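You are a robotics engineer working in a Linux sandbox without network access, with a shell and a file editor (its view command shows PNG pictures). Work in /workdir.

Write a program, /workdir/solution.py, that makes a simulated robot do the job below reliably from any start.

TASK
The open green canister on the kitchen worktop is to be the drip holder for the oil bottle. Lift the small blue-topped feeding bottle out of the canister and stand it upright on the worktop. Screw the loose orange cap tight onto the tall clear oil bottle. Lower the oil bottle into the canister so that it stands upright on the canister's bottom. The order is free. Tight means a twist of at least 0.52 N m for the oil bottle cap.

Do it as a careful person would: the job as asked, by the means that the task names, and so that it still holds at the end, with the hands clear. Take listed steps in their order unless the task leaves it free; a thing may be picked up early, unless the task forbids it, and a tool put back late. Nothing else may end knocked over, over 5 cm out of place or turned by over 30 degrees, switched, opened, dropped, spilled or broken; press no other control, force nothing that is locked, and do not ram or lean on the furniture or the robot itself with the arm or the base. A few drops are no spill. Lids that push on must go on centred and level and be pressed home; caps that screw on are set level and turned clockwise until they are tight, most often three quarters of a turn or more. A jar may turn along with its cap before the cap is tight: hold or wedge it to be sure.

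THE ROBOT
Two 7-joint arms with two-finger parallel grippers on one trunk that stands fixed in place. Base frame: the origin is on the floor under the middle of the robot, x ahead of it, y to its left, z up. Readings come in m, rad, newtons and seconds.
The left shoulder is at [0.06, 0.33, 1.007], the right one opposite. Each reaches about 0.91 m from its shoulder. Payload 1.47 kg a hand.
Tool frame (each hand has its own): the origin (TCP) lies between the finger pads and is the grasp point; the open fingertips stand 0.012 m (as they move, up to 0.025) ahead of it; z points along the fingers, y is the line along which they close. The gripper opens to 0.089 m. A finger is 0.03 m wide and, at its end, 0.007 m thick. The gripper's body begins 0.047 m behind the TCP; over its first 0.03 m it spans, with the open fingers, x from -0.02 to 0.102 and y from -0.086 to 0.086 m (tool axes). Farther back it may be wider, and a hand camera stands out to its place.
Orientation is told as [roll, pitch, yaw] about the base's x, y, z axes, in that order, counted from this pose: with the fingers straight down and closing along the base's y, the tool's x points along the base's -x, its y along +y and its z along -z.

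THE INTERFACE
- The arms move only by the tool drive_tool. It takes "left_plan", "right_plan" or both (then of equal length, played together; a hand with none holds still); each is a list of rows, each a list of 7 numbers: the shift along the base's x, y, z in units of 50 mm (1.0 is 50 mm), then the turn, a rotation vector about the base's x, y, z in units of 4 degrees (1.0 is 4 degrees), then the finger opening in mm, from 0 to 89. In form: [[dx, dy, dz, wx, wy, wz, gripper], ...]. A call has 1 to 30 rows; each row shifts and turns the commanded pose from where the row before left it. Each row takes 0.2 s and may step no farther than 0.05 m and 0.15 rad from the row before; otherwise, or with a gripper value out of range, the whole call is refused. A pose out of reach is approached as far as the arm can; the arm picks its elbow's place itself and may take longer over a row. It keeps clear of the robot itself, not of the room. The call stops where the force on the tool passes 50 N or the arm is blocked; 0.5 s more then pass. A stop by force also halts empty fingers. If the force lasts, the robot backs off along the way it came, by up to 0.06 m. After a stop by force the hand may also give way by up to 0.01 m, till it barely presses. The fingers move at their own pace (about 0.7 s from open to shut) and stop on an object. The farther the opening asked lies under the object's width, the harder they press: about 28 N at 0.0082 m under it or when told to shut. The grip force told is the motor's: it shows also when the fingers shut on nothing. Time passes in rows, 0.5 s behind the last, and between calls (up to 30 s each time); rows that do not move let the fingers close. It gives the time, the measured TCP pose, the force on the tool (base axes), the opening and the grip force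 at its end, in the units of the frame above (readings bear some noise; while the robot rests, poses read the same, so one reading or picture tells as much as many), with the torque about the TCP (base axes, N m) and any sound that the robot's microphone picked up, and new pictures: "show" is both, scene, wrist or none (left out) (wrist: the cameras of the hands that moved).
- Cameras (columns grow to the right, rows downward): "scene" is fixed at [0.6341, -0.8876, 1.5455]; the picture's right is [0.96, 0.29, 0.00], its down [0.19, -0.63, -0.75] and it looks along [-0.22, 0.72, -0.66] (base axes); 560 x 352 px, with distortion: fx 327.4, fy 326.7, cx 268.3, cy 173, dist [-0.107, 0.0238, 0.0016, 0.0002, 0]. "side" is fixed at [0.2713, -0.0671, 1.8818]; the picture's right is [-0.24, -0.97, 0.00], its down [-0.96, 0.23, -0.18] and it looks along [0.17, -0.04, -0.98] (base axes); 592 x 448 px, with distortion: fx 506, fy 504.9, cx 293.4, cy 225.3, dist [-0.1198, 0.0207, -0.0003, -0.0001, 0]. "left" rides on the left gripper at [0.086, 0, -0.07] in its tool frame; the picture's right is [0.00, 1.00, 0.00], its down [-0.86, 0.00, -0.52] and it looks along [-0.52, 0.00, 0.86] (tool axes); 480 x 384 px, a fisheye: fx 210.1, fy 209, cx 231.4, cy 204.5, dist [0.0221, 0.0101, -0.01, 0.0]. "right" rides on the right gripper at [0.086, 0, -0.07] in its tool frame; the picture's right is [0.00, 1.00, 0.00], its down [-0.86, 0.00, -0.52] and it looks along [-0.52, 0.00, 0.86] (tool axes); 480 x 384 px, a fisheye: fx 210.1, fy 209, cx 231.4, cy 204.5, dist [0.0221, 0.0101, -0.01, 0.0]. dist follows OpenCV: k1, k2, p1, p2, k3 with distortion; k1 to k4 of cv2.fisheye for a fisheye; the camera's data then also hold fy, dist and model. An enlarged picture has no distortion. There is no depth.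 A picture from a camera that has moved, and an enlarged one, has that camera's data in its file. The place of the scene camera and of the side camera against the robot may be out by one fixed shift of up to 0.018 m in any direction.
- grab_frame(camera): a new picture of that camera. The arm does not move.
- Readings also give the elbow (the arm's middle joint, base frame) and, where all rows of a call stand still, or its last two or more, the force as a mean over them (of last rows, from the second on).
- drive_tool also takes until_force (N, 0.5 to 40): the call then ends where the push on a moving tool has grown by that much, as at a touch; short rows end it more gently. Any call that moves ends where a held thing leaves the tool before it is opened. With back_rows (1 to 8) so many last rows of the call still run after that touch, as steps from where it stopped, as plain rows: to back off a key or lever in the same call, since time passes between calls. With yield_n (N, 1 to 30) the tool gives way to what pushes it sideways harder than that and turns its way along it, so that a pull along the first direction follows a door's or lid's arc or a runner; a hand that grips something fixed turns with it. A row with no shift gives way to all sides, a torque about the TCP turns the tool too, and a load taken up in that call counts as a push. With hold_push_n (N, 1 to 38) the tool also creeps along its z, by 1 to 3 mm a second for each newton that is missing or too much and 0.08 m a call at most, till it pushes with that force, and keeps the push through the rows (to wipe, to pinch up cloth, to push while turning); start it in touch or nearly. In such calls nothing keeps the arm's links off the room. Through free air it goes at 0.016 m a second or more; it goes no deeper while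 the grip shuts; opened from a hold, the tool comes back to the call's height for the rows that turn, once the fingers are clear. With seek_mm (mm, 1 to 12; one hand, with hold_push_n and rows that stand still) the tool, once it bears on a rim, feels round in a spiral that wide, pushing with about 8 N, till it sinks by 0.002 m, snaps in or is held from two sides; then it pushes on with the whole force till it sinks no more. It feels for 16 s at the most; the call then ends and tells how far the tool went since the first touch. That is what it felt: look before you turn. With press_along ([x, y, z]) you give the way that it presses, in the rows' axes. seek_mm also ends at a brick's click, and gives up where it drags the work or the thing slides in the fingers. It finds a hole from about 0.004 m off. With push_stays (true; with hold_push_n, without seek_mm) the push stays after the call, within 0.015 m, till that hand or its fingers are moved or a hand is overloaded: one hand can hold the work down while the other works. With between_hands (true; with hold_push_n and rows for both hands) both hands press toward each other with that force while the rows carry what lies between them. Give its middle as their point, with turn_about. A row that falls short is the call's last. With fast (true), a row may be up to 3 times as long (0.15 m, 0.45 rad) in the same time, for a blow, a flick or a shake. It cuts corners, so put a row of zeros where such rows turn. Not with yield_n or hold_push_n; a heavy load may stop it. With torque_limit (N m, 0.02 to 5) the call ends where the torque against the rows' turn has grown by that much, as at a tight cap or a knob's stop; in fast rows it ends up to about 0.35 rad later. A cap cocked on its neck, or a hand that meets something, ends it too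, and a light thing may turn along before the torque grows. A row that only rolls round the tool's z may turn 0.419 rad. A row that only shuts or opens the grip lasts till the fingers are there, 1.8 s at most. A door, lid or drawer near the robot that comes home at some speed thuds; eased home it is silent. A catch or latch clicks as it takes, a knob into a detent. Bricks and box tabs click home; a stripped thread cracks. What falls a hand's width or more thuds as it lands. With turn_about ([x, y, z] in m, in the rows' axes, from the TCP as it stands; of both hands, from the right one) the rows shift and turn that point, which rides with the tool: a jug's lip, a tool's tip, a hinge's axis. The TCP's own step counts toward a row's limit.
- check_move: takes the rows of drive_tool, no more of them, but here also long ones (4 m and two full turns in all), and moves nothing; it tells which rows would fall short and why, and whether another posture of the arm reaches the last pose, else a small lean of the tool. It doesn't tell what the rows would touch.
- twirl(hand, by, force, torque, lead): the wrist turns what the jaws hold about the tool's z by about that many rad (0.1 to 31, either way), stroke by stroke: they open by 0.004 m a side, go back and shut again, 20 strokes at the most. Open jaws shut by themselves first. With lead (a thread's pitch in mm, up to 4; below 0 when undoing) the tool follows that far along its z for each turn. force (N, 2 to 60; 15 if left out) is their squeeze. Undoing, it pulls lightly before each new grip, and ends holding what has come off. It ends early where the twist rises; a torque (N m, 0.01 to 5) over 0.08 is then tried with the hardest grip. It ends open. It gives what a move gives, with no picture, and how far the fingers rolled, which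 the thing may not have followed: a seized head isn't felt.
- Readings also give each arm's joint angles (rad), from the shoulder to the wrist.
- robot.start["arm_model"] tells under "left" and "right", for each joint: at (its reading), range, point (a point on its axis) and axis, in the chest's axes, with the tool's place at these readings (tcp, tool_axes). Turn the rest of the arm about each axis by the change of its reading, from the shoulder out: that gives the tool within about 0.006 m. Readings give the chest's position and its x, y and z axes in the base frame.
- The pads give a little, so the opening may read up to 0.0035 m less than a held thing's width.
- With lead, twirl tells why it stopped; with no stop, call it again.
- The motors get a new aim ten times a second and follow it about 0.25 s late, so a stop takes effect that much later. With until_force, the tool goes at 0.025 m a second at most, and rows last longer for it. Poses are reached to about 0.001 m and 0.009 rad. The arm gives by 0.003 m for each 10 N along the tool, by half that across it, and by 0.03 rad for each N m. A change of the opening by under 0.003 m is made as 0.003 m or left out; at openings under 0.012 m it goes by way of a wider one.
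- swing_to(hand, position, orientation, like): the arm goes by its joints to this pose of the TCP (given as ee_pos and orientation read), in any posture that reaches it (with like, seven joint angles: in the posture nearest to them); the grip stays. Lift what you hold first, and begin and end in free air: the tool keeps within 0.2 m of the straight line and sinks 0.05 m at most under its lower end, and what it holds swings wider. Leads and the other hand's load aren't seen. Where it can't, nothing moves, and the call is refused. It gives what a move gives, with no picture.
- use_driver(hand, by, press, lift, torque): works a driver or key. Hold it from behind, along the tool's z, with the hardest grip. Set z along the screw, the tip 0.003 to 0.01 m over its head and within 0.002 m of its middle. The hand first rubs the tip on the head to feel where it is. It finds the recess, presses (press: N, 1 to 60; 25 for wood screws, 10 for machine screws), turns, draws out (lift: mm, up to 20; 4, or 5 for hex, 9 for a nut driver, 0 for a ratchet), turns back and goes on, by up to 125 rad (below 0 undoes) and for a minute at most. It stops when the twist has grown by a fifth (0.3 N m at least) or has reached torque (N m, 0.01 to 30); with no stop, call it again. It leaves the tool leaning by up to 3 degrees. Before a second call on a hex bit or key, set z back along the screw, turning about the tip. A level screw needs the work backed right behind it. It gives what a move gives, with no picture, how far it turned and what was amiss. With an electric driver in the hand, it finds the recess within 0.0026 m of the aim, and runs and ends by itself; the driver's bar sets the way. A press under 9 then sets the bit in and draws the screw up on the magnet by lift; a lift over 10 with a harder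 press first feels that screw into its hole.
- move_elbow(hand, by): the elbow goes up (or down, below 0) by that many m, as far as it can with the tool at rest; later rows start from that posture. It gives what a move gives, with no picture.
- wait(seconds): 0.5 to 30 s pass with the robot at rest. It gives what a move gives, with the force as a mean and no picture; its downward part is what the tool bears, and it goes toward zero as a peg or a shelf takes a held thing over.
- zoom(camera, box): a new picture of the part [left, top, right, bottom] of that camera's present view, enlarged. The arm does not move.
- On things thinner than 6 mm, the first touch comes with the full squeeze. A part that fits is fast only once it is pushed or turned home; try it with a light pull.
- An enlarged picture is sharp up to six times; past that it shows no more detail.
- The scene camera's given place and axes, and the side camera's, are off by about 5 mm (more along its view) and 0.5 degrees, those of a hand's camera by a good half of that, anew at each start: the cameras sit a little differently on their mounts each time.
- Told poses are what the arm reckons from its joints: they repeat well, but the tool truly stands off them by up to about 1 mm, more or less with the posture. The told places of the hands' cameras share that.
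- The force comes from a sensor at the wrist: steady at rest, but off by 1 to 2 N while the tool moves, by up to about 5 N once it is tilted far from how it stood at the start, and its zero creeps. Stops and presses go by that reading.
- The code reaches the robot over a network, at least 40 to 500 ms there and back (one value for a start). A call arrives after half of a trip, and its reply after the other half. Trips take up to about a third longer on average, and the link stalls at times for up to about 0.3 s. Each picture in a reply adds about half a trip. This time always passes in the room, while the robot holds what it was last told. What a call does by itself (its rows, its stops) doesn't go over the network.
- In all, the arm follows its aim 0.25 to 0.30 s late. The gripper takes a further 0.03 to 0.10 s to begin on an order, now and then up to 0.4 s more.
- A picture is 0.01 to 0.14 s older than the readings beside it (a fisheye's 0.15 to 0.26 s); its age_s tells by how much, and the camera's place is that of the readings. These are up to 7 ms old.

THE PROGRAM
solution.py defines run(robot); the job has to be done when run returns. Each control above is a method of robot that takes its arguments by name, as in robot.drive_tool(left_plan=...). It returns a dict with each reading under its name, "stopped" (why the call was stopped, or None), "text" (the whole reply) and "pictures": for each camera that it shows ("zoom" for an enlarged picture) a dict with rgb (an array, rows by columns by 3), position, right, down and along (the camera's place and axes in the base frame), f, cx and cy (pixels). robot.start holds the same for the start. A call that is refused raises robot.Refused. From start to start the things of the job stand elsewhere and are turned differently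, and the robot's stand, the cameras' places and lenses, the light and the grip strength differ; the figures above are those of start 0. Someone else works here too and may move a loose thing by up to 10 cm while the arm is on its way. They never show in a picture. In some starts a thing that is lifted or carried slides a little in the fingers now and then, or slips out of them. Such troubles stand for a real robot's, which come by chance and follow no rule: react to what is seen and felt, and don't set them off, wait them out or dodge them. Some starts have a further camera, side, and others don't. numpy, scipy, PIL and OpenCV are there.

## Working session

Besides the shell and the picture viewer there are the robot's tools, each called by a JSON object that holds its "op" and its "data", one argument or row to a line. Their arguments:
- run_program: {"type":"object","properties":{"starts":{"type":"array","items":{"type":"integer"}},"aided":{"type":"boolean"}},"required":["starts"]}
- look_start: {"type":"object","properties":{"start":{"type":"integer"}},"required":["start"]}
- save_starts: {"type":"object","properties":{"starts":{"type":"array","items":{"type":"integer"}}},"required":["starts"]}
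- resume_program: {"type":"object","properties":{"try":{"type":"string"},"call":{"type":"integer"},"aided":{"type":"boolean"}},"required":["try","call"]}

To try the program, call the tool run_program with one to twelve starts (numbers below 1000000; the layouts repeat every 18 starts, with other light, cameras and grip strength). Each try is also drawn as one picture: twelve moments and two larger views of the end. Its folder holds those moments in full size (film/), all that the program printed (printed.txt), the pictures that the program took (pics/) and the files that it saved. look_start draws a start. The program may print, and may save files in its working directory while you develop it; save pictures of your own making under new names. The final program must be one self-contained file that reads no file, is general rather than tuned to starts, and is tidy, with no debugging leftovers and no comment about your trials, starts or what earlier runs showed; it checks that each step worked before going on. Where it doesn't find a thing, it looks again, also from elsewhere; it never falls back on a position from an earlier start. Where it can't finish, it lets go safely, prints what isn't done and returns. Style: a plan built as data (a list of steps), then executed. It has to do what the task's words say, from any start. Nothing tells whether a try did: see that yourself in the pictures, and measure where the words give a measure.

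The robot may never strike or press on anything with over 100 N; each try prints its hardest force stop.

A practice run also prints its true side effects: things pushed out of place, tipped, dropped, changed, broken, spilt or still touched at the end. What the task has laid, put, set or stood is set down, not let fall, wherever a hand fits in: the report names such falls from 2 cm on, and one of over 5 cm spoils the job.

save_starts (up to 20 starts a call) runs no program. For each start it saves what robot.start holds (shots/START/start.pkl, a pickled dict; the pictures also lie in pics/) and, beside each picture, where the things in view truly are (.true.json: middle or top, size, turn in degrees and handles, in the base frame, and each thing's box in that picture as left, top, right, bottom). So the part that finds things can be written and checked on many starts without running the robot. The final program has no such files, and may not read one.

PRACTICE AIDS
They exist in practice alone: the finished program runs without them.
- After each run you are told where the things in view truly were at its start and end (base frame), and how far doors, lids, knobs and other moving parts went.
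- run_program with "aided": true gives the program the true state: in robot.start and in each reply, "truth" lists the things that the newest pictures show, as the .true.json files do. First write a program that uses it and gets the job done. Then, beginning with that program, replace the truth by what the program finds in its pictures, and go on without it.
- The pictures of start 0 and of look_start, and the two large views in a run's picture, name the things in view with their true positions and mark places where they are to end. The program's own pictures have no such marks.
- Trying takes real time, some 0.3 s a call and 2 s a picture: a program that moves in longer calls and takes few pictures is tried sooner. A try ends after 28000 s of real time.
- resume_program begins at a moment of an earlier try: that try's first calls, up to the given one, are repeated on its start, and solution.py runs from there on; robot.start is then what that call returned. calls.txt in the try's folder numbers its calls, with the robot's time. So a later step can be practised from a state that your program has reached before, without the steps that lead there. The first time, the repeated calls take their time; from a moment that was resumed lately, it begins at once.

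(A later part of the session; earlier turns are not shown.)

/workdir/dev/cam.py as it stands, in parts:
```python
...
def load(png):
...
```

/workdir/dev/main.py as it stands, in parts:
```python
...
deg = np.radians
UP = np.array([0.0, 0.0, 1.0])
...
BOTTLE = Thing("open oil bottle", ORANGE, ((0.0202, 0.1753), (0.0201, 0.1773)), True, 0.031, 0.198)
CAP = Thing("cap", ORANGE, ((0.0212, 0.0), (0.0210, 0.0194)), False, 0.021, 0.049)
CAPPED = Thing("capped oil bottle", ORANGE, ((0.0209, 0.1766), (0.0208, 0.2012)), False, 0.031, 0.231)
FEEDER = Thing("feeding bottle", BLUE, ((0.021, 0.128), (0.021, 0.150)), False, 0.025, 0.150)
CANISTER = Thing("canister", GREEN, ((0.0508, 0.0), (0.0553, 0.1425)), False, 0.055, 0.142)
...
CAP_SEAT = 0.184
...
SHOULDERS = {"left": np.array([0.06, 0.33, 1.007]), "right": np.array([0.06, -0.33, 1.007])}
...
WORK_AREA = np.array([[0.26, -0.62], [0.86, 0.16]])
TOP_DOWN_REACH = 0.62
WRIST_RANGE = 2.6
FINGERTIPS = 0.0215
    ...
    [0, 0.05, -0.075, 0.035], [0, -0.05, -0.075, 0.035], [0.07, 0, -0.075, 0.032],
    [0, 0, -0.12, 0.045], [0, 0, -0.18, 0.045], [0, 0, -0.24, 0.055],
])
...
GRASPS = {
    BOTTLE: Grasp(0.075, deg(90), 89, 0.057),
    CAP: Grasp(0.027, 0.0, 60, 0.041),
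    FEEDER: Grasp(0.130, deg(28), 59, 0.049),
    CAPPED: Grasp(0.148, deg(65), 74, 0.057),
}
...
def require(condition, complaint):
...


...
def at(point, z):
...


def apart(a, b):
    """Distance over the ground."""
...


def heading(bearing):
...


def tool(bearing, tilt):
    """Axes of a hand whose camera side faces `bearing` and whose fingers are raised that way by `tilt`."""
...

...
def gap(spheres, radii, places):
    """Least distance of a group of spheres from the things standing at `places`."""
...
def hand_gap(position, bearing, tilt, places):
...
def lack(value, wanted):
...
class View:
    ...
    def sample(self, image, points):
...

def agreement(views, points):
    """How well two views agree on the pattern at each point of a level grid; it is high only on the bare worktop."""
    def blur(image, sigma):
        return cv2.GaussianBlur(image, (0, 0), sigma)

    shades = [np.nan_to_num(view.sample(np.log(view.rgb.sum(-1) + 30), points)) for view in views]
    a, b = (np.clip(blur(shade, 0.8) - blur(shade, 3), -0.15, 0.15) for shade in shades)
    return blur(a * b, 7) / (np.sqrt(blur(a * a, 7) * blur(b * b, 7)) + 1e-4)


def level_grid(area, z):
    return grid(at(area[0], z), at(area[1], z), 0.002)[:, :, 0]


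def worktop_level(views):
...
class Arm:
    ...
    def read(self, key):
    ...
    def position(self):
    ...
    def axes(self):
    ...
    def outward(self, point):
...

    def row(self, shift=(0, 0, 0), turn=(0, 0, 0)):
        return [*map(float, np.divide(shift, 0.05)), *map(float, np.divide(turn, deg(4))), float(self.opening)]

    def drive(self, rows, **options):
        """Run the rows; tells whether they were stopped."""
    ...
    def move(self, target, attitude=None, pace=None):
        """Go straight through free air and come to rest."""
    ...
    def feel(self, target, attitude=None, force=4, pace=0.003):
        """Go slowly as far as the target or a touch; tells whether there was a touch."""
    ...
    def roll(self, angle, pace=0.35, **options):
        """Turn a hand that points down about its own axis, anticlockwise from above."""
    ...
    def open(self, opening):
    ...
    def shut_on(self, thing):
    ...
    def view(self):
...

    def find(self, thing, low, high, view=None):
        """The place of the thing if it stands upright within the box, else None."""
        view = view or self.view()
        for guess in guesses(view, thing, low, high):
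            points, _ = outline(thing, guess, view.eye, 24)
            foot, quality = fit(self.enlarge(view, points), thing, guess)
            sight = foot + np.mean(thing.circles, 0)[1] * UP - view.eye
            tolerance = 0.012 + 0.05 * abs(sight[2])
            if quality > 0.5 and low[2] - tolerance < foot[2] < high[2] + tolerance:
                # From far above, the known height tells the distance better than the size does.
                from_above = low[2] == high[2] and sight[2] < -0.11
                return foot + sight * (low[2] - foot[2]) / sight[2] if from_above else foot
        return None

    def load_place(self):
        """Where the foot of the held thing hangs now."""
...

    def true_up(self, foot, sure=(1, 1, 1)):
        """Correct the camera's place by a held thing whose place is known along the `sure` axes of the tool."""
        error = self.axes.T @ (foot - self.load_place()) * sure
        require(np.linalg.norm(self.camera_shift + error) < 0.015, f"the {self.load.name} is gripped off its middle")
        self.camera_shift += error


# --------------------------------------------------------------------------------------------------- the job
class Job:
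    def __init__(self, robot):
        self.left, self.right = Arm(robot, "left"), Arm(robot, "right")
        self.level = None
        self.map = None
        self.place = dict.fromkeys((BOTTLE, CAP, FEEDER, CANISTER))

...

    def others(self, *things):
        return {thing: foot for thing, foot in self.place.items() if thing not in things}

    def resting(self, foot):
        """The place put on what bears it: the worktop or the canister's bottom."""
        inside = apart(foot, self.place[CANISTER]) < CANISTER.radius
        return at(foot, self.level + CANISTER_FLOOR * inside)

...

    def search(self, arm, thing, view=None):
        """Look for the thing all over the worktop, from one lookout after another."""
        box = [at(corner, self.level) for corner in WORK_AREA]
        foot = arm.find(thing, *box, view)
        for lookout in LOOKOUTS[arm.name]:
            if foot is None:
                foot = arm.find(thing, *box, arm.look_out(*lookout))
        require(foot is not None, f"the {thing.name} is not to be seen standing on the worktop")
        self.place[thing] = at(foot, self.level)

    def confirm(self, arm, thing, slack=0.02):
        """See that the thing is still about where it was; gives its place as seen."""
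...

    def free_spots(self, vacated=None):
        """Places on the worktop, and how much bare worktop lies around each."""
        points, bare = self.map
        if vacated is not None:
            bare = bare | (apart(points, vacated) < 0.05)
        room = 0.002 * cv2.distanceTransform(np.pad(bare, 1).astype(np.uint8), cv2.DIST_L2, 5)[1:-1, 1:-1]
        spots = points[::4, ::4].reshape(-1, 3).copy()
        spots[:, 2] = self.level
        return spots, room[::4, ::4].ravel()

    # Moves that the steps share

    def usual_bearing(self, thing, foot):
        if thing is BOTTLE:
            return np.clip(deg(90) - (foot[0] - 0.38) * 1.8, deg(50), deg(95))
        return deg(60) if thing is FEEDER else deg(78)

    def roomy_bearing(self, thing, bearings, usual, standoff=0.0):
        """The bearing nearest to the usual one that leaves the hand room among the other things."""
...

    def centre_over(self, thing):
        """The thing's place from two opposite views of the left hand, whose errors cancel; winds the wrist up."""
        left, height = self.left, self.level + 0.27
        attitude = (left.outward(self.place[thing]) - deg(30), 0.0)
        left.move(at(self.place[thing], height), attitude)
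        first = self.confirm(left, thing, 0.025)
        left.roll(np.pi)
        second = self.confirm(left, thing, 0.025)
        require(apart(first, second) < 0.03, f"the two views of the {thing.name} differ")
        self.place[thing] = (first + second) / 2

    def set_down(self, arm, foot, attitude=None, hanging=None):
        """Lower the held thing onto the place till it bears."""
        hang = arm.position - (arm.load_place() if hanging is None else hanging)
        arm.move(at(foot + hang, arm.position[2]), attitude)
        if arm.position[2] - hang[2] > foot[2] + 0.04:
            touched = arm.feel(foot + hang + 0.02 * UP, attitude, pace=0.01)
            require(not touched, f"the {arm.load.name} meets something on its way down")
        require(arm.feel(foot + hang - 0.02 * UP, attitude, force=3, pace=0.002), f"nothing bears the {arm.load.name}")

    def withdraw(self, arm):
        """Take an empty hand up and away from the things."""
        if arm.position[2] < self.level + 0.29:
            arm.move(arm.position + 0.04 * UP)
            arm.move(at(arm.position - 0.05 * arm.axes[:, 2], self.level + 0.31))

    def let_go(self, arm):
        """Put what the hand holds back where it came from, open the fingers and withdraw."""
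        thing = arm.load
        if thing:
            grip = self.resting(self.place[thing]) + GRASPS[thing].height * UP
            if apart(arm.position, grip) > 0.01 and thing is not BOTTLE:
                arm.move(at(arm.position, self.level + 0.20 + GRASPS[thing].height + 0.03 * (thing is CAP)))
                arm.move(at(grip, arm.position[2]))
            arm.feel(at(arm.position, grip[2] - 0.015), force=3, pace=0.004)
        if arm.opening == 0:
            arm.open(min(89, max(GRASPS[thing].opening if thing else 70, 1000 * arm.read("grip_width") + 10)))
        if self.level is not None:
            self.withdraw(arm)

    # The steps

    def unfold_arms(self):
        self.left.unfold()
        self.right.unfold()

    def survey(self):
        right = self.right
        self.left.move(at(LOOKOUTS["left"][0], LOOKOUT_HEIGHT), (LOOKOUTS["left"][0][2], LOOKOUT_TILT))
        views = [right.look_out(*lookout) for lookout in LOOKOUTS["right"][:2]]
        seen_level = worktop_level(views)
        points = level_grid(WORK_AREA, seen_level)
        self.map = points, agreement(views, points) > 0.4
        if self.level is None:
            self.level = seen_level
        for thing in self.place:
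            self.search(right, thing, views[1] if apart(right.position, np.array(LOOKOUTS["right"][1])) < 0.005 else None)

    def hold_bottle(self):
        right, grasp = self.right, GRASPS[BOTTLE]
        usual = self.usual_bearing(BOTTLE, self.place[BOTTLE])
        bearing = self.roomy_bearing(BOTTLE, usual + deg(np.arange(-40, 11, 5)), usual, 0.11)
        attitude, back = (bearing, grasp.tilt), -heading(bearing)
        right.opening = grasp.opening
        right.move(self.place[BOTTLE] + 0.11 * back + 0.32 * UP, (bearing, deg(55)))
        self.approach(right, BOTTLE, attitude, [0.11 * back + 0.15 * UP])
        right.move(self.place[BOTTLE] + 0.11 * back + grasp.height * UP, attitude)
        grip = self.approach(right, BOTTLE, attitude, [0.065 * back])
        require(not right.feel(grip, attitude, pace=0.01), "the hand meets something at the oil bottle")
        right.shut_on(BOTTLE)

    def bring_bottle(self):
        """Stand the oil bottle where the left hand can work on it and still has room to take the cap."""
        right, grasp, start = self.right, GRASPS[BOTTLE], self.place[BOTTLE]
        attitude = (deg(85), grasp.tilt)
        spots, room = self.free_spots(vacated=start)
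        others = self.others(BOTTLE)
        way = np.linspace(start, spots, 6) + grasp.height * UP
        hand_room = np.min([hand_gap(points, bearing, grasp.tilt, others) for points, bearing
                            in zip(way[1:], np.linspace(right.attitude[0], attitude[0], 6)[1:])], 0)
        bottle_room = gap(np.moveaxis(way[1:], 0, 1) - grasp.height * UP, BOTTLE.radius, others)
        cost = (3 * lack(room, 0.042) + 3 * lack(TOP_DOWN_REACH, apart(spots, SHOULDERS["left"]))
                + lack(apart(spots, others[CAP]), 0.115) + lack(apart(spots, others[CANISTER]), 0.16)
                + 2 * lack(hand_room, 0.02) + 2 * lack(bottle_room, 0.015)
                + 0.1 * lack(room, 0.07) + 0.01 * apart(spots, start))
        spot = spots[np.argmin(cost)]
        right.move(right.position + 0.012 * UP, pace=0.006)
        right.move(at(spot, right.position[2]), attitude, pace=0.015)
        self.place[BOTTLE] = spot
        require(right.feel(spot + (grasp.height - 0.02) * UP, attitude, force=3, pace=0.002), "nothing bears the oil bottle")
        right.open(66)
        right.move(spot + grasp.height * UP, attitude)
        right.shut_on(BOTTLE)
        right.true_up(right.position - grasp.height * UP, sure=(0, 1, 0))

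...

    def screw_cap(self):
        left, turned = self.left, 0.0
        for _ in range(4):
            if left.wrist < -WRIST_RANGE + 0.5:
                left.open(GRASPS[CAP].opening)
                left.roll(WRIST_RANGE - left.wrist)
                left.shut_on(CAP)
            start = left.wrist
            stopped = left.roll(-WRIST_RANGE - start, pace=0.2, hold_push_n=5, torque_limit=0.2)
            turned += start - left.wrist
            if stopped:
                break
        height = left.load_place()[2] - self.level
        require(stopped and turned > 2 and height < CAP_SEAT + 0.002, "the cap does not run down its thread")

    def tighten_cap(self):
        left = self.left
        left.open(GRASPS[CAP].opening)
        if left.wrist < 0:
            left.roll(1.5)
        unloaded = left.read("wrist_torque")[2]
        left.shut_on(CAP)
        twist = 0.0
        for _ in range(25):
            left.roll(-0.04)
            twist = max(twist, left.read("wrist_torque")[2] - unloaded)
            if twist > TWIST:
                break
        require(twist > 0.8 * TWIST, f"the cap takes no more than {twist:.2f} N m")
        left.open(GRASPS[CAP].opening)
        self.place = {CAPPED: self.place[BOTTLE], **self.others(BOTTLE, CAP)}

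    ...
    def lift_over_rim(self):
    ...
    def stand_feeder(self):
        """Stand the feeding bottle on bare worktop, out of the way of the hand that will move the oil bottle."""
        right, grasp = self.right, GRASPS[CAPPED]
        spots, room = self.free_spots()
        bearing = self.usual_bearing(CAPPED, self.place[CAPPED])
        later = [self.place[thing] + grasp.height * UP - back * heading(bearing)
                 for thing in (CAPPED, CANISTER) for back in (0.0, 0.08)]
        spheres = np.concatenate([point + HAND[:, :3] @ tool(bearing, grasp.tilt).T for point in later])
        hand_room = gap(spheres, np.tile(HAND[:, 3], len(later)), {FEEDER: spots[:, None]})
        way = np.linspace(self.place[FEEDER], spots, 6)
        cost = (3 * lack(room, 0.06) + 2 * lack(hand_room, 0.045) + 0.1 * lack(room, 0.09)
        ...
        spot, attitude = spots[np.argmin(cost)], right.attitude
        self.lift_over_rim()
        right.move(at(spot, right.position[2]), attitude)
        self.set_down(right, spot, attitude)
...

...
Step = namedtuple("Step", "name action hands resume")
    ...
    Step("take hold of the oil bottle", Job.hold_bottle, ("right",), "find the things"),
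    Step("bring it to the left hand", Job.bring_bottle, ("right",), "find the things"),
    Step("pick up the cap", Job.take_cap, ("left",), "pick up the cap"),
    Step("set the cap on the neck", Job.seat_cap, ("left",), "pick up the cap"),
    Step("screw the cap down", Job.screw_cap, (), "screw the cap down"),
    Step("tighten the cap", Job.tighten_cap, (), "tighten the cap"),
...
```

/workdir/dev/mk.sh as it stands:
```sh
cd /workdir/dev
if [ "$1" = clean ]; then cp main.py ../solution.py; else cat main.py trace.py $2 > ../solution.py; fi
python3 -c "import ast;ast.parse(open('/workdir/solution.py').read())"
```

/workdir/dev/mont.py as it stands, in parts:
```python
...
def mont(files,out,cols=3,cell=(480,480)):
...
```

View /tmp/m.png

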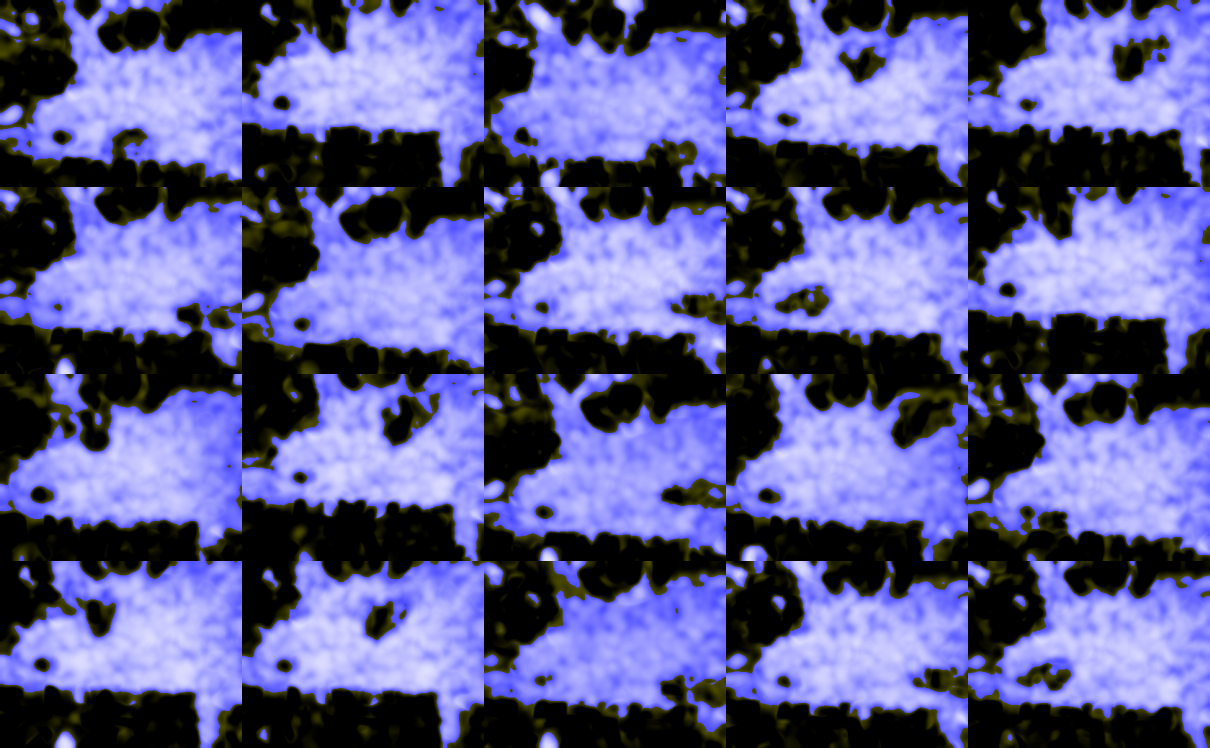

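```bash
cd /workdir/dev; cp main.py main_v1.py; python3 - <<'E'
import re
s=open('main.py').read()
def rep(a,b):
    global s
    assert s.count(a)==1,(s.count(a),a)
    s=s.replace(a,b)
def block(start,end,new):
    global s
    i=s.index(start); j=s.index(end,i)
    s=s[:i]+new+s[j:]
rep("TOP_DOWN_REACH = 0.62\n","ARM_LENGTH, HAND_LENGTH = 0.715, 0.276\nHOVER = 0.28\n")
rep("[0, 0, -0.12, 0.045], [0, 0, -0.18, 0.045], [0, 0, -0.24, 0.055],","[0, 0, -0.12, 0.05], [0, 0, -0.18, 0.055], [0, 0, -0.24, 0.06],")
block("def agreement(views, points):","def level_grid",'''def agreement(views, points):
    """How well two views agree on the speckles at each point of a level grid; it is high only on the bare worktop."""
    def blur(image, sigma):
        return cv2.GaussianBlur(image, (0, 0), sigma)

    shades = [np.nan_to_num(view.sample(np.log(view.rgb.sum(-1) + 30), points)) for view in views]
    scores = []
    for a, b in zip(*(np.gradient(blur(shade, 1)) for shade in shades)):
        energy = np.sqrt(blur(a * a, 6) * blur(b * b, 6))
        scores.append(blur(a * b, 6) / (energy + 0.3 * np.median(energy) + 1e-9))
    return np.min(scores, 0)


''')
rep('''    def row(self, shift''','''    def reach(self, z):
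        """How far from its shoulder the hand gets at this height with its fingers down."""
        return np.sqrt(ARM_LENGTH**2 - (z + HAND_LENGTH - SHOULDERS[self.name][2]) ** 2)

    def within_reach(self, point):
        return point - lack(self.reach(point[2]), apart(point, SHOULDERS[self.name])) * heading(self.outward(point))

    def row(self, shift''')
block("    def true_up(self","\n\n# -----",'''    def true_up(self, foot, sure=(1, 1, 1)):
        """Correct the camera's place by a thing just gripped, whose place is known along the `sure` axes of the tool."""
        known = self.axes.T @ (foot - self.position) * (1, 0, 1)
        shift = self.camera_shift + (known - self.axes.T @ (self.load_place() - self.position)) * sure
        require(np.abs(shift).max() < 0.01, f"the {self.load.name} is not gripped as meant")
        self.camera_shift = shift
''')
rep('''        self.map = None
''','''        self.floor_plan = self.bare = None
''')
block("    def others(self","    def resting",'''    def others(self, *things):
        """The places of all things that stand, but for those named."""
        gone = (*things, self.left.load, self.right.load)
        return {thing: foot for thing, foot in self.place.items() if thing not in gone}

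''')
block("    def free_spots","    # Moves that",'''    def vacate(self, thing):
        self.bare |= apart(self.floor_plan, self.place[thing]) < thing.radius + 0.02

    def best_spot(self, thing, wish):
        """The place with bare worktop all round that costs least; `wish` gives the cost of places and their room."""
        bare = self.bare.copy()
        for other, foot in self.others(thing).items():
            bare &= apart(self.floor_plan, foot) > other.radius
        room = 0.002 * cv2.distanceTransform(np.pad(bare, 1).astype(np.uint8), cv2.DIST_L2, 5)[1:-1:4, 1:-1:4]
        roomy = room > thing.radius + 0.012
        require(roomy.any(), f"there is no free place for the {thing.name}")
        spots = self.floor_plan[::4, ::4][roomy]
        spots[:, 2] = self.level
        return spots[np.argmin(wish(spots, room[roomy]) + 0.02 * apart(spots, self.place[thing]))]

''')
block("    def centre_over","    def set_down",'''    def centre_over(self, thing, height, turn):
        """The thing's place from two views of the left hand half a turn apart, whose errors cancel."""
        left = self.left
        attitude = (left.outward(self.place[thing]) + deg(60) - turn / 2, 0.0)
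        left.move(left.within_reach(at(self.place[thing], self.level + HOVER)), attitude)
        if height < HOVER:
            self.confirm(left, thing, 0.025)
            left.move(at(self.place[thing], self.level + height), attitude)
        first = self.confirm(left, thing, 0.025)
        left.roll(turn)
        second = self.confirm(left, thing, 0.025)
        require(apart(first, second) < 0.03, f"the two views of the {thing.name} differ")
        self.place[thing] = (first + second) / 2

    def shift_bottle(self, bearing, wish):
        """Stand the held oil bottle on a spot that meets the wish, and take a fresh grip of it there."""
        right, grasp, others = self.right, GRASPS[BOTTLE], self.others()

        def cost(spots, room):
            way = np.linspace(self.place[BOTTLE], spots, 6)[1:]
            bearings = np.linspace(right.attitude[0], bearing, 6)[1:]
            hand_room = np.min([hand_gap(feet + grasp.height * UP, between, grasp.tilt, others)
                                for feet, between in zip(way, bearings)], 0)
            bottle_room = gap(np.moveaxis(way, 0, 1), BOTTLE.radius, others)
            return wish(spots) + 0.3 * lack(room, 0.065) + 2 * lack(hand_room, 0.02) + 2 * lack(bottle_room, 0.015)

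        self.vacate(BOTTLE)
        spot, attitude = self.best_spot(BOTTLE, cost), (bearing, grasp.tilt)
        right.move(right.position + 0.012 * UP, pace=0.006)
        right.move(at(spot, right.position[2]), attitude, pace=0.015)
        self.place[BOTTLE] = spot
        touched = right.feel(spot + (grasp.height - 0.025) * UP, attitude, force=3, pace=0.002)
        require(touched, "nothing bears the oil bottle")
        right.open(66)
        right.move(spot + grasp.height * UP, attitude)
        right.shut_on(BOTTLE)

''')
block("    def let_go(self","    # The steps",'''    def parking_place(self):
        """A place for the cap where the left hand has room to take it again."""
        def cost(spots, room):
            distances = [apart(spots, self.place[thing]) - thing.radius for thing in (BOTTLE, CANISTER)]
            return (3 * lack(np.min(distances, 0), 0.11) + 0.3 * lack(room, 0.05)
                    + 3 * lack(self.left.reach(self.level + 0.14), apart(spots, SHOULDERS["left"]))
                    + lack(spots[:, 1], self.place[BOTTLE][1]))

        return self.best_spot(CAP, cost)

    def let_go(self, arm):
        """Put down what the hand holds, open the fingers and withdraw."""
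        thing = arm.load
        if thing:
            if thing is CAP and arm.position[2] > self.level + 0.05:
                self.place[CAP] = self.parking_place()
            grip = self.resting(self.place[thing]) + GRASPS[thing].height * UP
            if apart(arm.position, grip) > 0.01 and thing is not BOTTLE:
                arm.move(at(arm.position, self.level + (HOVER if thing is CAP else 0.18 + GRASPS[thing].height)))
                arm.move(at(grip, arm.position[2]))
            arm.feel(at(arm.position, grip[2] - 0.015), force=3, pace=0.004)
        if arm.opening == 0:
            arm.open(min(89, max(GRASPS[thing].opening if thing else 70, 1000 * arm.read("grip_width") + 10)))
        if self.level is not None:
            self.withdraw(arm)

''')
rep('''            arm.move(at(arm.position - 0.05 * arm.axes[:, 2], self.level + 0.31))''','''            above = at(arm.position - 0.05 * arm.axes[:, 2], self.level + 0.31)
            arm.move(arm.within_reach(above) if arm is self.left else above)''')
block("        points = level_grid(WORK_AREA, seen_level)","    def hold_bottle",'''        self.floor_plan = level_grid(WORK_AREA, seen_level)
        self.bare = agreement(views, self.floor_plan) > 0.3
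        if self.level is None:
            self.level = seen_level
        for thing in self.others():
            self.search(right, thing)

''')
rep('''    def search(self, arm, thing, view=None):''','''    def search(self, arm, thing):''')
rep("foot = arm.find(thing, *box, view)","foot = arm.find(thing, *box)")
block("    def bring_bottle","    def screw_cap",'''    def make_room(self):
        """Move the oil bottle away from the cap if it or the hand that holds it is in the left hand's way."""
        left, right = self.left, self.right
        if left.load:
            return
        self.search(left, CAP)
        cap = self.place[CAP]
        if hand_gap(right.position, *right.attitude, {CAP: cap}) < 0.135:
            bearing = self.usual_bearing(BOTTLE, cap)
            behind = cap - 0.2 * heading(bearing)
            self.shift_bottle(bearing, lambda spots: lack(apart(spots, cap), 0.19) + 0.2 * apart(spots, behind))

    def take_cap(self):
        left, grasp = self.left, GRASPS[CAP]
        if left.load:
            return
        left.opening = grasp.opening
        self.centre_over(CAP, 0.14, -np.pi)
        cap, usual = self.place[CAP], left.attitude[0]
        attitude = (self.roomy_bearing(CAP, usual + deg(np.arange(-90, 91, 10)), usual), 0.0)
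        left.move(at(cap, left.position[2]), attitude)
        left.move(cap + 0.085 * UP, attitude)
        self.confirm(left, CAP, 0.013)
        left.move(cap + 0.050 * UP, attitude)
        left.move(cap + 0.044 * UP, attitude)
        touched = left.feel(cap + 0.004 * UP, attitude, pace=0.0015)
        level = left.position[2] - FINGERTIPS
        require(touched and abs(level - self.level) < 0.018, "the fingers do not reach the worktop beside the cap")
        left.move(at(cap, level + grasp.height), attitude)
        left.shut_on(CAP)
        left.true_up(at(cap, level))
        self.level = level
        self.place = {thing: at(foot, level) for thing, foot in self.place.items()}
        self.vacate(CAP)
        left.move(at(cap, level + 0.14))
        left.move(left.within_reach(at(cap, level + HOVER)))

    def bring_bottle(self):
        """Stand the oil bottle where the left hand can work on it from above."""
        reach = self.left.reach(self.level + HOVER)
        self.shift_bottle(deg(85), lambda spots: (3 * lack(reach, apart(spots, SHOULDERS["left"]))
                                                  + lack(apart(spots, self.place[CANISTER]), 0.18)))
        self.right.true_up(self.place[BOTTLE], sure=(0, 1, 0))

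    def seat_cap(self):
        left, grasp = self.left, GRASPS[CAP]
        self.centre_over(BOTTLE, HOVER, np.pi)
        seat, attitude = self.place[BOTTLE] + CAP_SEAT * UP, (left.attitude[0], 0.0)
        hang = left.position - left.load_place()
        left.move(seat + hang + 0.030 * UP, attitude)
        left.move(seat + hang + 0.022 * UP, attitude)
        require(left.feel(seat + hang - 0.008 * UP, attitude, pace=0.002), "the cap does not meet the neck")
        if left.position[2] - hang[2] > seat[2] + 0.005:
            left.drive([left.row()] * 5, hold_push_n=8, seek_mm=5)
        cap = left.load_place()
        require(abs(cap[2] - seat[2]) < 0.005, "the cap does not go down over the neck")
        if np.linalg.norm(left.position - cap - grasp.height * UP) > 0.002:
            left.open(grasp.opening)
            left.move(at(seat, cap[2] + grasp.height), attitude)
            left.shut_on(CAP)

''')
rep('''        self.place = {CAPPED: self.place[BOTTLE], **self.others(BOTTLE, CAP)}''','''        self.place = {CAPPED: self.place[BOTTLE], **self.others(CAP)}''')
block("        spots, room = self.free_spots()\n        bearing","        self.lift_over_rim()\n        right.move(at(spot",'''        capped, canister = self.place[CAPPED], self.place[CANISTER]
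        bearing = self.usual_bearing(CAPPED, capped)
        later = [foot + grasp.height * UP - back * heading(bearing) for foot in (capped, canister) for back in (0, 0.08)]

        def cost(spots, room):
            hand_room = np.min([hand_gap(grip, bearing, grasp.tilt, {FEEDER: spots[:, None]}) for grip in later], 0)
            way = np.linspace(self.place[FEEDER], spots, 6)
            return (3 * lack(room, 0.1) + 2 * lack(hand_room, 0.04) + 3 * lack(apart(way, capped).min(0), 0.13)
                    + lack(apart(spots, capped), 0.16) + lack(apart(spots, canister), 0.18))

        spot, attitude = self.best_spot(FEEDER, cost), right.attitude
''')
rep('''    Step("bring it to the left hand", Job.bring_bottle, ("right",), "find the things"),
    Step("pick up the cap", Job.take_cap, ("left",), "pick up the cap"),
    Step("set the cap on the neck", Job.seat_cap, ("left",), "pick up the cap"),
''','''    Step("make room round the cap", Job.make_room, ("right",), "find the things"),
    Step("pick up the cap", Job.take_cap, ("left",), "make room round the cap"),
    Step("bring the oil bottle to the cap", Job.bring_bottle, ("right",), "find the things"),
    Step("set the cap on the neck", Job.seat_cap, ("left",), "make room round the cap"),
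''')
rep('''    def find(self, thing, low, high, view=None):''','''    def find(self, thing, low, high, view=None):''')
open('main.py','w').write(s)
E
cd ..; sh dev/mk.sh dev; grep -n "self.map\|free_spots\|TOP_DOWN" dev/main.py
```

```text
(no output)
```

```bash
cd /workdir/dev; python3 - <<'E'
s=open('main.py').read()
def rep(a,b):
    global s
    assert s.count(a)==1,(s.count(a),a)
    s=s.replace(a,b)
rep('''        self.place = {CAPPED: self.place[BOTTLE], **self.others(CAP)}''','''        self.place = {CAPPED: self.place[BOTTLE], **self.others(BOTTLE, CAP)}
        self.right.load = None''')
rep("self.left.reach(self.level + 0.14)","self.left.reach(self.level + HOVER)")
open('main.py','w').write(s)
E
cd ..; sh dev/mk.sh dev
```

```text
(no output)
```

{"op": "run_program", "data": {
  "starts": [0,11,14,8]
}}

```text
start 0: the program ran to its end; ended at 243 s after 176 calls; force stops 0; side effects: none; picture: runs/012_start0/film.png
truly, at the start (base frame, m): feeding bottle middle [0.59, -0.04, 0.879], turned -90.0 degrees; terrazzo worktop top [0.51, -0.23, 0.8], turned -90.0 degrees; oil bottle middle [0.425, -0.248, 0.899], turned 177.0 degrees; canister middle [0.59, -0.04, 0.871], turned -90.0 degrees; drinking glass middle [0.74, 0.22, 1.291], turned -90.0 degrees; soup bowl middle [0.78, 0.07, 1.272], turned -90.0 degrees; oil bottle cap middle [0.42, -0.05, 0.81], turned -90.0 degrees
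truly, at the end (base frame, m): feeding bottle middle [0.565, -0.363, 0.875], turned -90.0 degrees; terrazzo worktop top [0.51, -0.23, 0.8], turned -90.0 degrees; oil bottle middle [0.592, -0.041, 0.903], turned 176.0 degrees; canister middle [0.59, -0.04, 0.871], turned -90.0 degrees; oil bottle cap middle [0.592, -0.041, 0.996], turned -173.0 degrees; drinking glass middle [0.74, 0.22, 1.291], turned -90.0 degrees; steel fork middle [0.725, 0.0, 0.889], turned -161.0 degrees; soup bowl middle [0.78, 0.07, 1.272], turned -90.0 degrees; rice paddle middle [0.76, -0.01, 0.899], turned 0.0 degrees
Done.

start 11: the program ran to its end; ended at 232 s after 179 calls; force stops 0; side effects: none; picture: runs/012_start11/film.png
truly, at the start (base frame, m): feeding bottle middle [0.69, -0.04, 0.879], turned -90.0 degrees; terrazzo worktop top [0.61, -0.23, 0.8], turned -90.0 degrees; oil bottle middle [0.639, -0.329, 0.899], turned -2.0 degrees; canister middle [0.69, -0.04, 0.871], turned -90.0 degrees
truly, at the end (base frame, m): feeding bottle middle [0.572, -0.332, 0.875], turned -93.0 degrees; terrazzo worktop top [0.61, -0.23, 0.8], turned -90.0 degrees; oil bottle middle [0.694, -0.036, 0.903], turned 23.0 degrees; canister middle [0.69, -0.04, 0.871], turned -90.0 degrees; oil bottle cap middle [0.694, -0.036, 0.996], turned -176.0 degrees
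truly, parts that move: rice cooker lever slides from 0 (shut) to 18 (open) mm: -0 at the start, -0 to -0 on the way, -0 at the end
Done.

start 14: the program ran to its end; ended at 308 s after 236 calls; force stops 0; side effects: none; picture: runs/012_start14/film.png
truly, at the start (base frame, m): feeding bottle middle [0.59, -0.04, 0.879], turned -90.0 degrees; terrazzo worktop top [0.51, -0.23, 0.8], turned -90.0 degrees; oil bottle middle [0.406, -0.132, 0.899], turned -12.0 degrees; canister middle [0.59, -0.04, 0.871], turned -90.0 degrees; oil bottle cap middle [0.42, -0.05, 0.81], turned -90.0 degrees; drinking glass middle [0.74, 0.22, 1.291], turned -90.0 degrees; soup bowl middle [0.78, 0.07, 1.272], turned -90.0 degrees
truly, at the end (base frame, m): feeding bottle middle [0.574, -0.353, 0.875], turned -90.0 degrees; terrazzo worktop top [0.51, -0.23, 0.8], turned -90.0 degrees; oil bottle middle [0.594, -0.04, 0.903], turned -20.0 degrees; canister middle [0.59, -0.04, 0.871], turned -90.0 degrees; oil bottle cap middle [0.594, -0.04, 0.996], turned -14.0 degrees; drinking glass middle [0.74, 0.22, 1.291], turned -90.0 degrees; steel fork middle [0.725, 0.0, 0.889], turned -161.0 degrees; soup bowl middle [0.78, 0.07, 1.272], turned -90.0 degrees; rice paddle middle [0.76, -0.01, 0.899], turned 0.0 degrees
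Setback in 'set the cap on the neck': the cap does not go down over the neck.
Done.

start 8: the program ran to its end; ended at 93 s after 98 calls; force stops 0; side effects: none; picture: runs/012_start8/film.png
truly, at the start (base frame, m): feeding bottle middle [0.64, -0.04, 0.879], turned -90.0 degrees; terrazzo worktop top [0.56, -0.23, 0.8], turned -90.0 degrees; oil bottle middle [0.49, -0.138, 0.899], turned -41.0 degrees; canister middle [0.64, -0.04, 0.871], turned -90.0 degrees; oil bottle cap middle [0.47, -0.05, 0.81], turned -90.0 degrees
truly, at the end (base frame, m): feeding bottle middle [0.64, -0.04, 0.879], turned -90.0 degrees; terrazzo worktop top [0.56, -0.23, 0.8], turned -90.0 degrees; oil bottle middle [0.49, -0.138, 0.899], turned -41.0 degrees; canister middle [0.64, -0.04, 0.871], turned -90.0 degrees; oil bottle cap middle [0.47, -0.05, 0.81], turned -90.0 degrees; egg middle [0.807, -0.243, 0.823], turned -5.0 degrees; egg middle [0.807, -0.289, 0.823], turned -2.0 degrees; steel fork middle [0.775, 0.0, 0.889], turned -178.0 degrees; egg dish middle [0.8, -0.29, 0.816], turned -90.0 degrees; egg middle [0.806, -0.335, 0.823], turned 0.0 degrees; drinking glass middle [0.79, 0.22, 1.291], turned -90.0 degrees
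Setback in 'take hold of the oil bottle': the open oil bottle is no longer where it was.
Setback in 'take hold of the oil bottle': the open oil bottle is no longer where it was.
Setback in 'take hold of the oil bottle': the open oil bottle is no longer where it was.
Setback in 'take hold of the oil bottle': the open oil bottle is no longer where it was.
Not done: take hold of the oil bottle; make room round the cap; pick up the cap; bring the oil bottle to the cap; set the cap on the neck; screw the cap down; tighten the cap; let go of the oil bottle; find the things again; take hold of the feeding bottle; stand it on the worktop; take hold of the capped bottle; lower it into the canister; check the result.
```

```bash
cd /workdir; grep -A32 "STEP take hold of the oil" runs/012_start8/out.txt | head -14 | cut -c1-170; echo ....; grep -A40 "STEP set the cap" runs/012_start14/out.txt | head -24 | cut -c1-220; ls runs/012_start8/pics | grep png | head -16 | tr '\n' ' '; ls runs/012_start14/pics | grep png | sed -n 20,50p | tr '\n' ' '
```

```text
STEP take hold of the oil bottle
  t15.7 r n13  [469.1, -249.4, 1116.1] att [78.6, 54.6] F [-0.8, 1.2, -2.3] Mz -0.13 w 88.9 j7 -1.88  
  t17.7 r n7  [469.1, -247.7, 1020.9] att [78.9, 89.9] F [-0.5, 1.0, -3.0] Mz -0.10 w 88.9 j7 -2.46  
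      fit open oil bottle guess [493.3, -128.2, 796.0] -> [493.4, -128.8, 793.7] q 0.62
    FIND r open oil bottle [492.7, -131.9, 796.0] rel [-224.7, 1.5, 118.6]
  t19.0 r n2  [470.9, -239.1, 1020.7] att [78.4, 90.3] F [-0.3, 1.3, -3.1] Mz -0.08 w 88.9 j7 -2.47  
  t20.6 r n5  [471.2, -239.6, 871.5] att [78.4, 90.0] F [-0.4, 1.2, -2.9] Mz -0.09 w 88.9 j7 -2.82  
  t21.9 r n3  [479.8, -195.3, 870.2] att [78.8, 90.0] F [-0.3, 1.1, -3.3] Mz -0.06 w 88.9 j7 -2.82  
      fit open oil bottle guess [480.2, -159.4, 796.0] -> [480.9, -156.3, 796.0] q 0.41
    FIND r open oil bottle None rel None
EXC Setback('the open oil bottle is no longer where it was')
  t23.4 r n3  [479.5, -195.5, 910.4] att [78.9, 90.0] F [-0.5, 0.9, -3.2] Mz -0.10 w 88.9 j7 -2.73  
  t25.4 r n7  [469.7, -245.1, 1106.0] att [78.9, 90.0] F [0.0, 1.2, -3.0] Mz -0.03 w 88.9 j7 -2.25  
STEP find the things
....
STEP set the cap on the neck
  t86.5 l n7  [436.3, -164.1, 1079.8] att [-82.5, 0.1] F [0.0, -0.2, -0.2] Mz -0.01 w 41.7 j7 -0.76  
      fit open oil bottle guess [436.0, -166.5, 799.6] -> [435.5, -163.3, 793.9] q 0.80
    FIND l open oil bottle [435.9, -166.0, 799.6] rel [1.3, 1.2, 280.2]
  t90.0 l n10  [435.8, -163.9, 1079.7] att [97.2, -0.2] F [0.0, 0.3, -0.2] Mz 0.00 w 41.7 j7 2.28  
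      fit open oil bottle guess [436.0, -164.0, 799.6] -> [436.0, -163.6, 800.3] q 0.96
    FIND l open oil bottle [436.1, -164.0, 799.6] rel [1.0, -0.3, 280.1]
      fit cap guess [435.8, -167.9, 1052.7] -> [435.8, -164.6, 1052.1] q 0.88
    FIND l cap [435.8, -164.6, 1052.1] rel [-0.6, -0.1, 27.6]
  t92.7 l n3  [436.3, -164.4, 1040.9] att [97.2, 0.4] F [-0.3, 0.2, -0.2] Mz 0.00 w 41.7 j7 2.25  
  t93.8 l n2  [436.2, -164.0, 1032.8] att [97.2, -0.3] F [-0.4, 0.2, 0.0] Mz -0.01 w 41.7 j7 2.23  
  t97.5 l n15 {'until_force': 4} [436.4, -164.3, 1011.2] att [97.2, -0.2] F [0.0, 0.6, 0.3] Mz 0.00 w 41.7 j7 2.21 STOP stopped in row 14 (left hand): the force on the tool changed by as much as was asked; the commanded 
      fit cap guess [436.4, -156.3, 992.2] -> [434.1, -157.2, 990.0] q 0.60
    FIND l cap [434.1, -157.2, 990.0] rel [7.4, -1.4, 21.2]
EXC Setback('the cap does not go down over the neck')
  t99.9 l n5  [435.1, -164.2, 1080.1] att [97.2, 0.2] F [0.1, 0.2, -0.4] Mz -0.01 w 41.7 j7 2.30  
  t102.8 l n11  [444.8, 43.5, 1079.0] att [97.2, 0.4] F [-0.1, 0.3, 0.0] Mz -0.01 w 41.7 j7 1.87  
  t118.2 l n67 {'until_force': 3} [445.0, 43.5, 826.2] att [97.2, 0.1] F [-0.5, 0.3, 0.4] Mz -0.01 w 41.7 j7 1.69 STOP stopped in row 6 (left hand): the force on the tool changed by as much as was asked; the commanded po
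  t119.3 l n1  [445.0, 43.4, 826.2] att [97.2, 0.1] F [-0.2, 0.3, -0.1] Mz -0.01 w 59.7 j7 1.69  
  t120.7 l n3  [444.6, 43.6, 866.8] att [97.2, 0.0] F [0.0, 0.3, -0.2] Mz -0.01 w 59.7 j7 1.73  
  t123.0 l n8  [445.0, 43.8, 1109.9] att [97.3, 0.2] F [-0.3, 0.1, -0.3] Mz -0.01 w 59.7 j7 1.91  
STEP make room round the cap
      fit cap guess [444.0, 44.0, 799.6] -> [444.7, 43.8, 802.2] q 0.94
    FIND l cap [444.8, 43.2, 799.6] rel [-1.8, 0.4, 310.3]
000_left.png 000_right.png 000_scene.png 000_side.png 006_right.png 008_right.png 009_right.png 010_zoom.png 012_right.png 013_zoom.png 014_right.png 015_zoom.png 016_right.png 017_zoom.png 021_right.png 022_zoom.png 045_left.png 046_zoom.png 048_left.png 049_zoom.png 052_left.png 053_zoom.png 056_left.png 057_zoom.png 065_left.png 066_zoom.png 077_right.png 078_zoom.png 081_left.png 082_zoom.png 084_left.png 085_zoom.png 086_left.png 087_zoom.png 092_left.png 093_zoom.png 106_left.png 107_zoom.png 109_left.png 110_zoom.png 112_left.png 113_zoom.png 116_left.png 117_zoom.png 120_left.png 121_zoom.png 128_left.png 
```

```bash
cd /workdir; ls runs/012_start8/pics | grep png | sed -n 14,22p | tr '\n' ' '; python3 - <<'E'
import sys,glob; sys.path.insert(0,'dev')
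from mont import mont
f=sorted(glob.glob('runs/012_start8/pics/*.png'))[14:18]
g=['runs/012_start14/pics/%s.png'%n for n in ('084_left','087_zoom','092_left','093_zoom')]
mont(f+g,'/tmp/m.png',4,(360,360))
E
```

```text
017_zoom.png 021_right.png 022_zoom.png 026_right.png 027_zoom.png 034_right.png 036_right.png 037_right.png 038_zoom.png 
```

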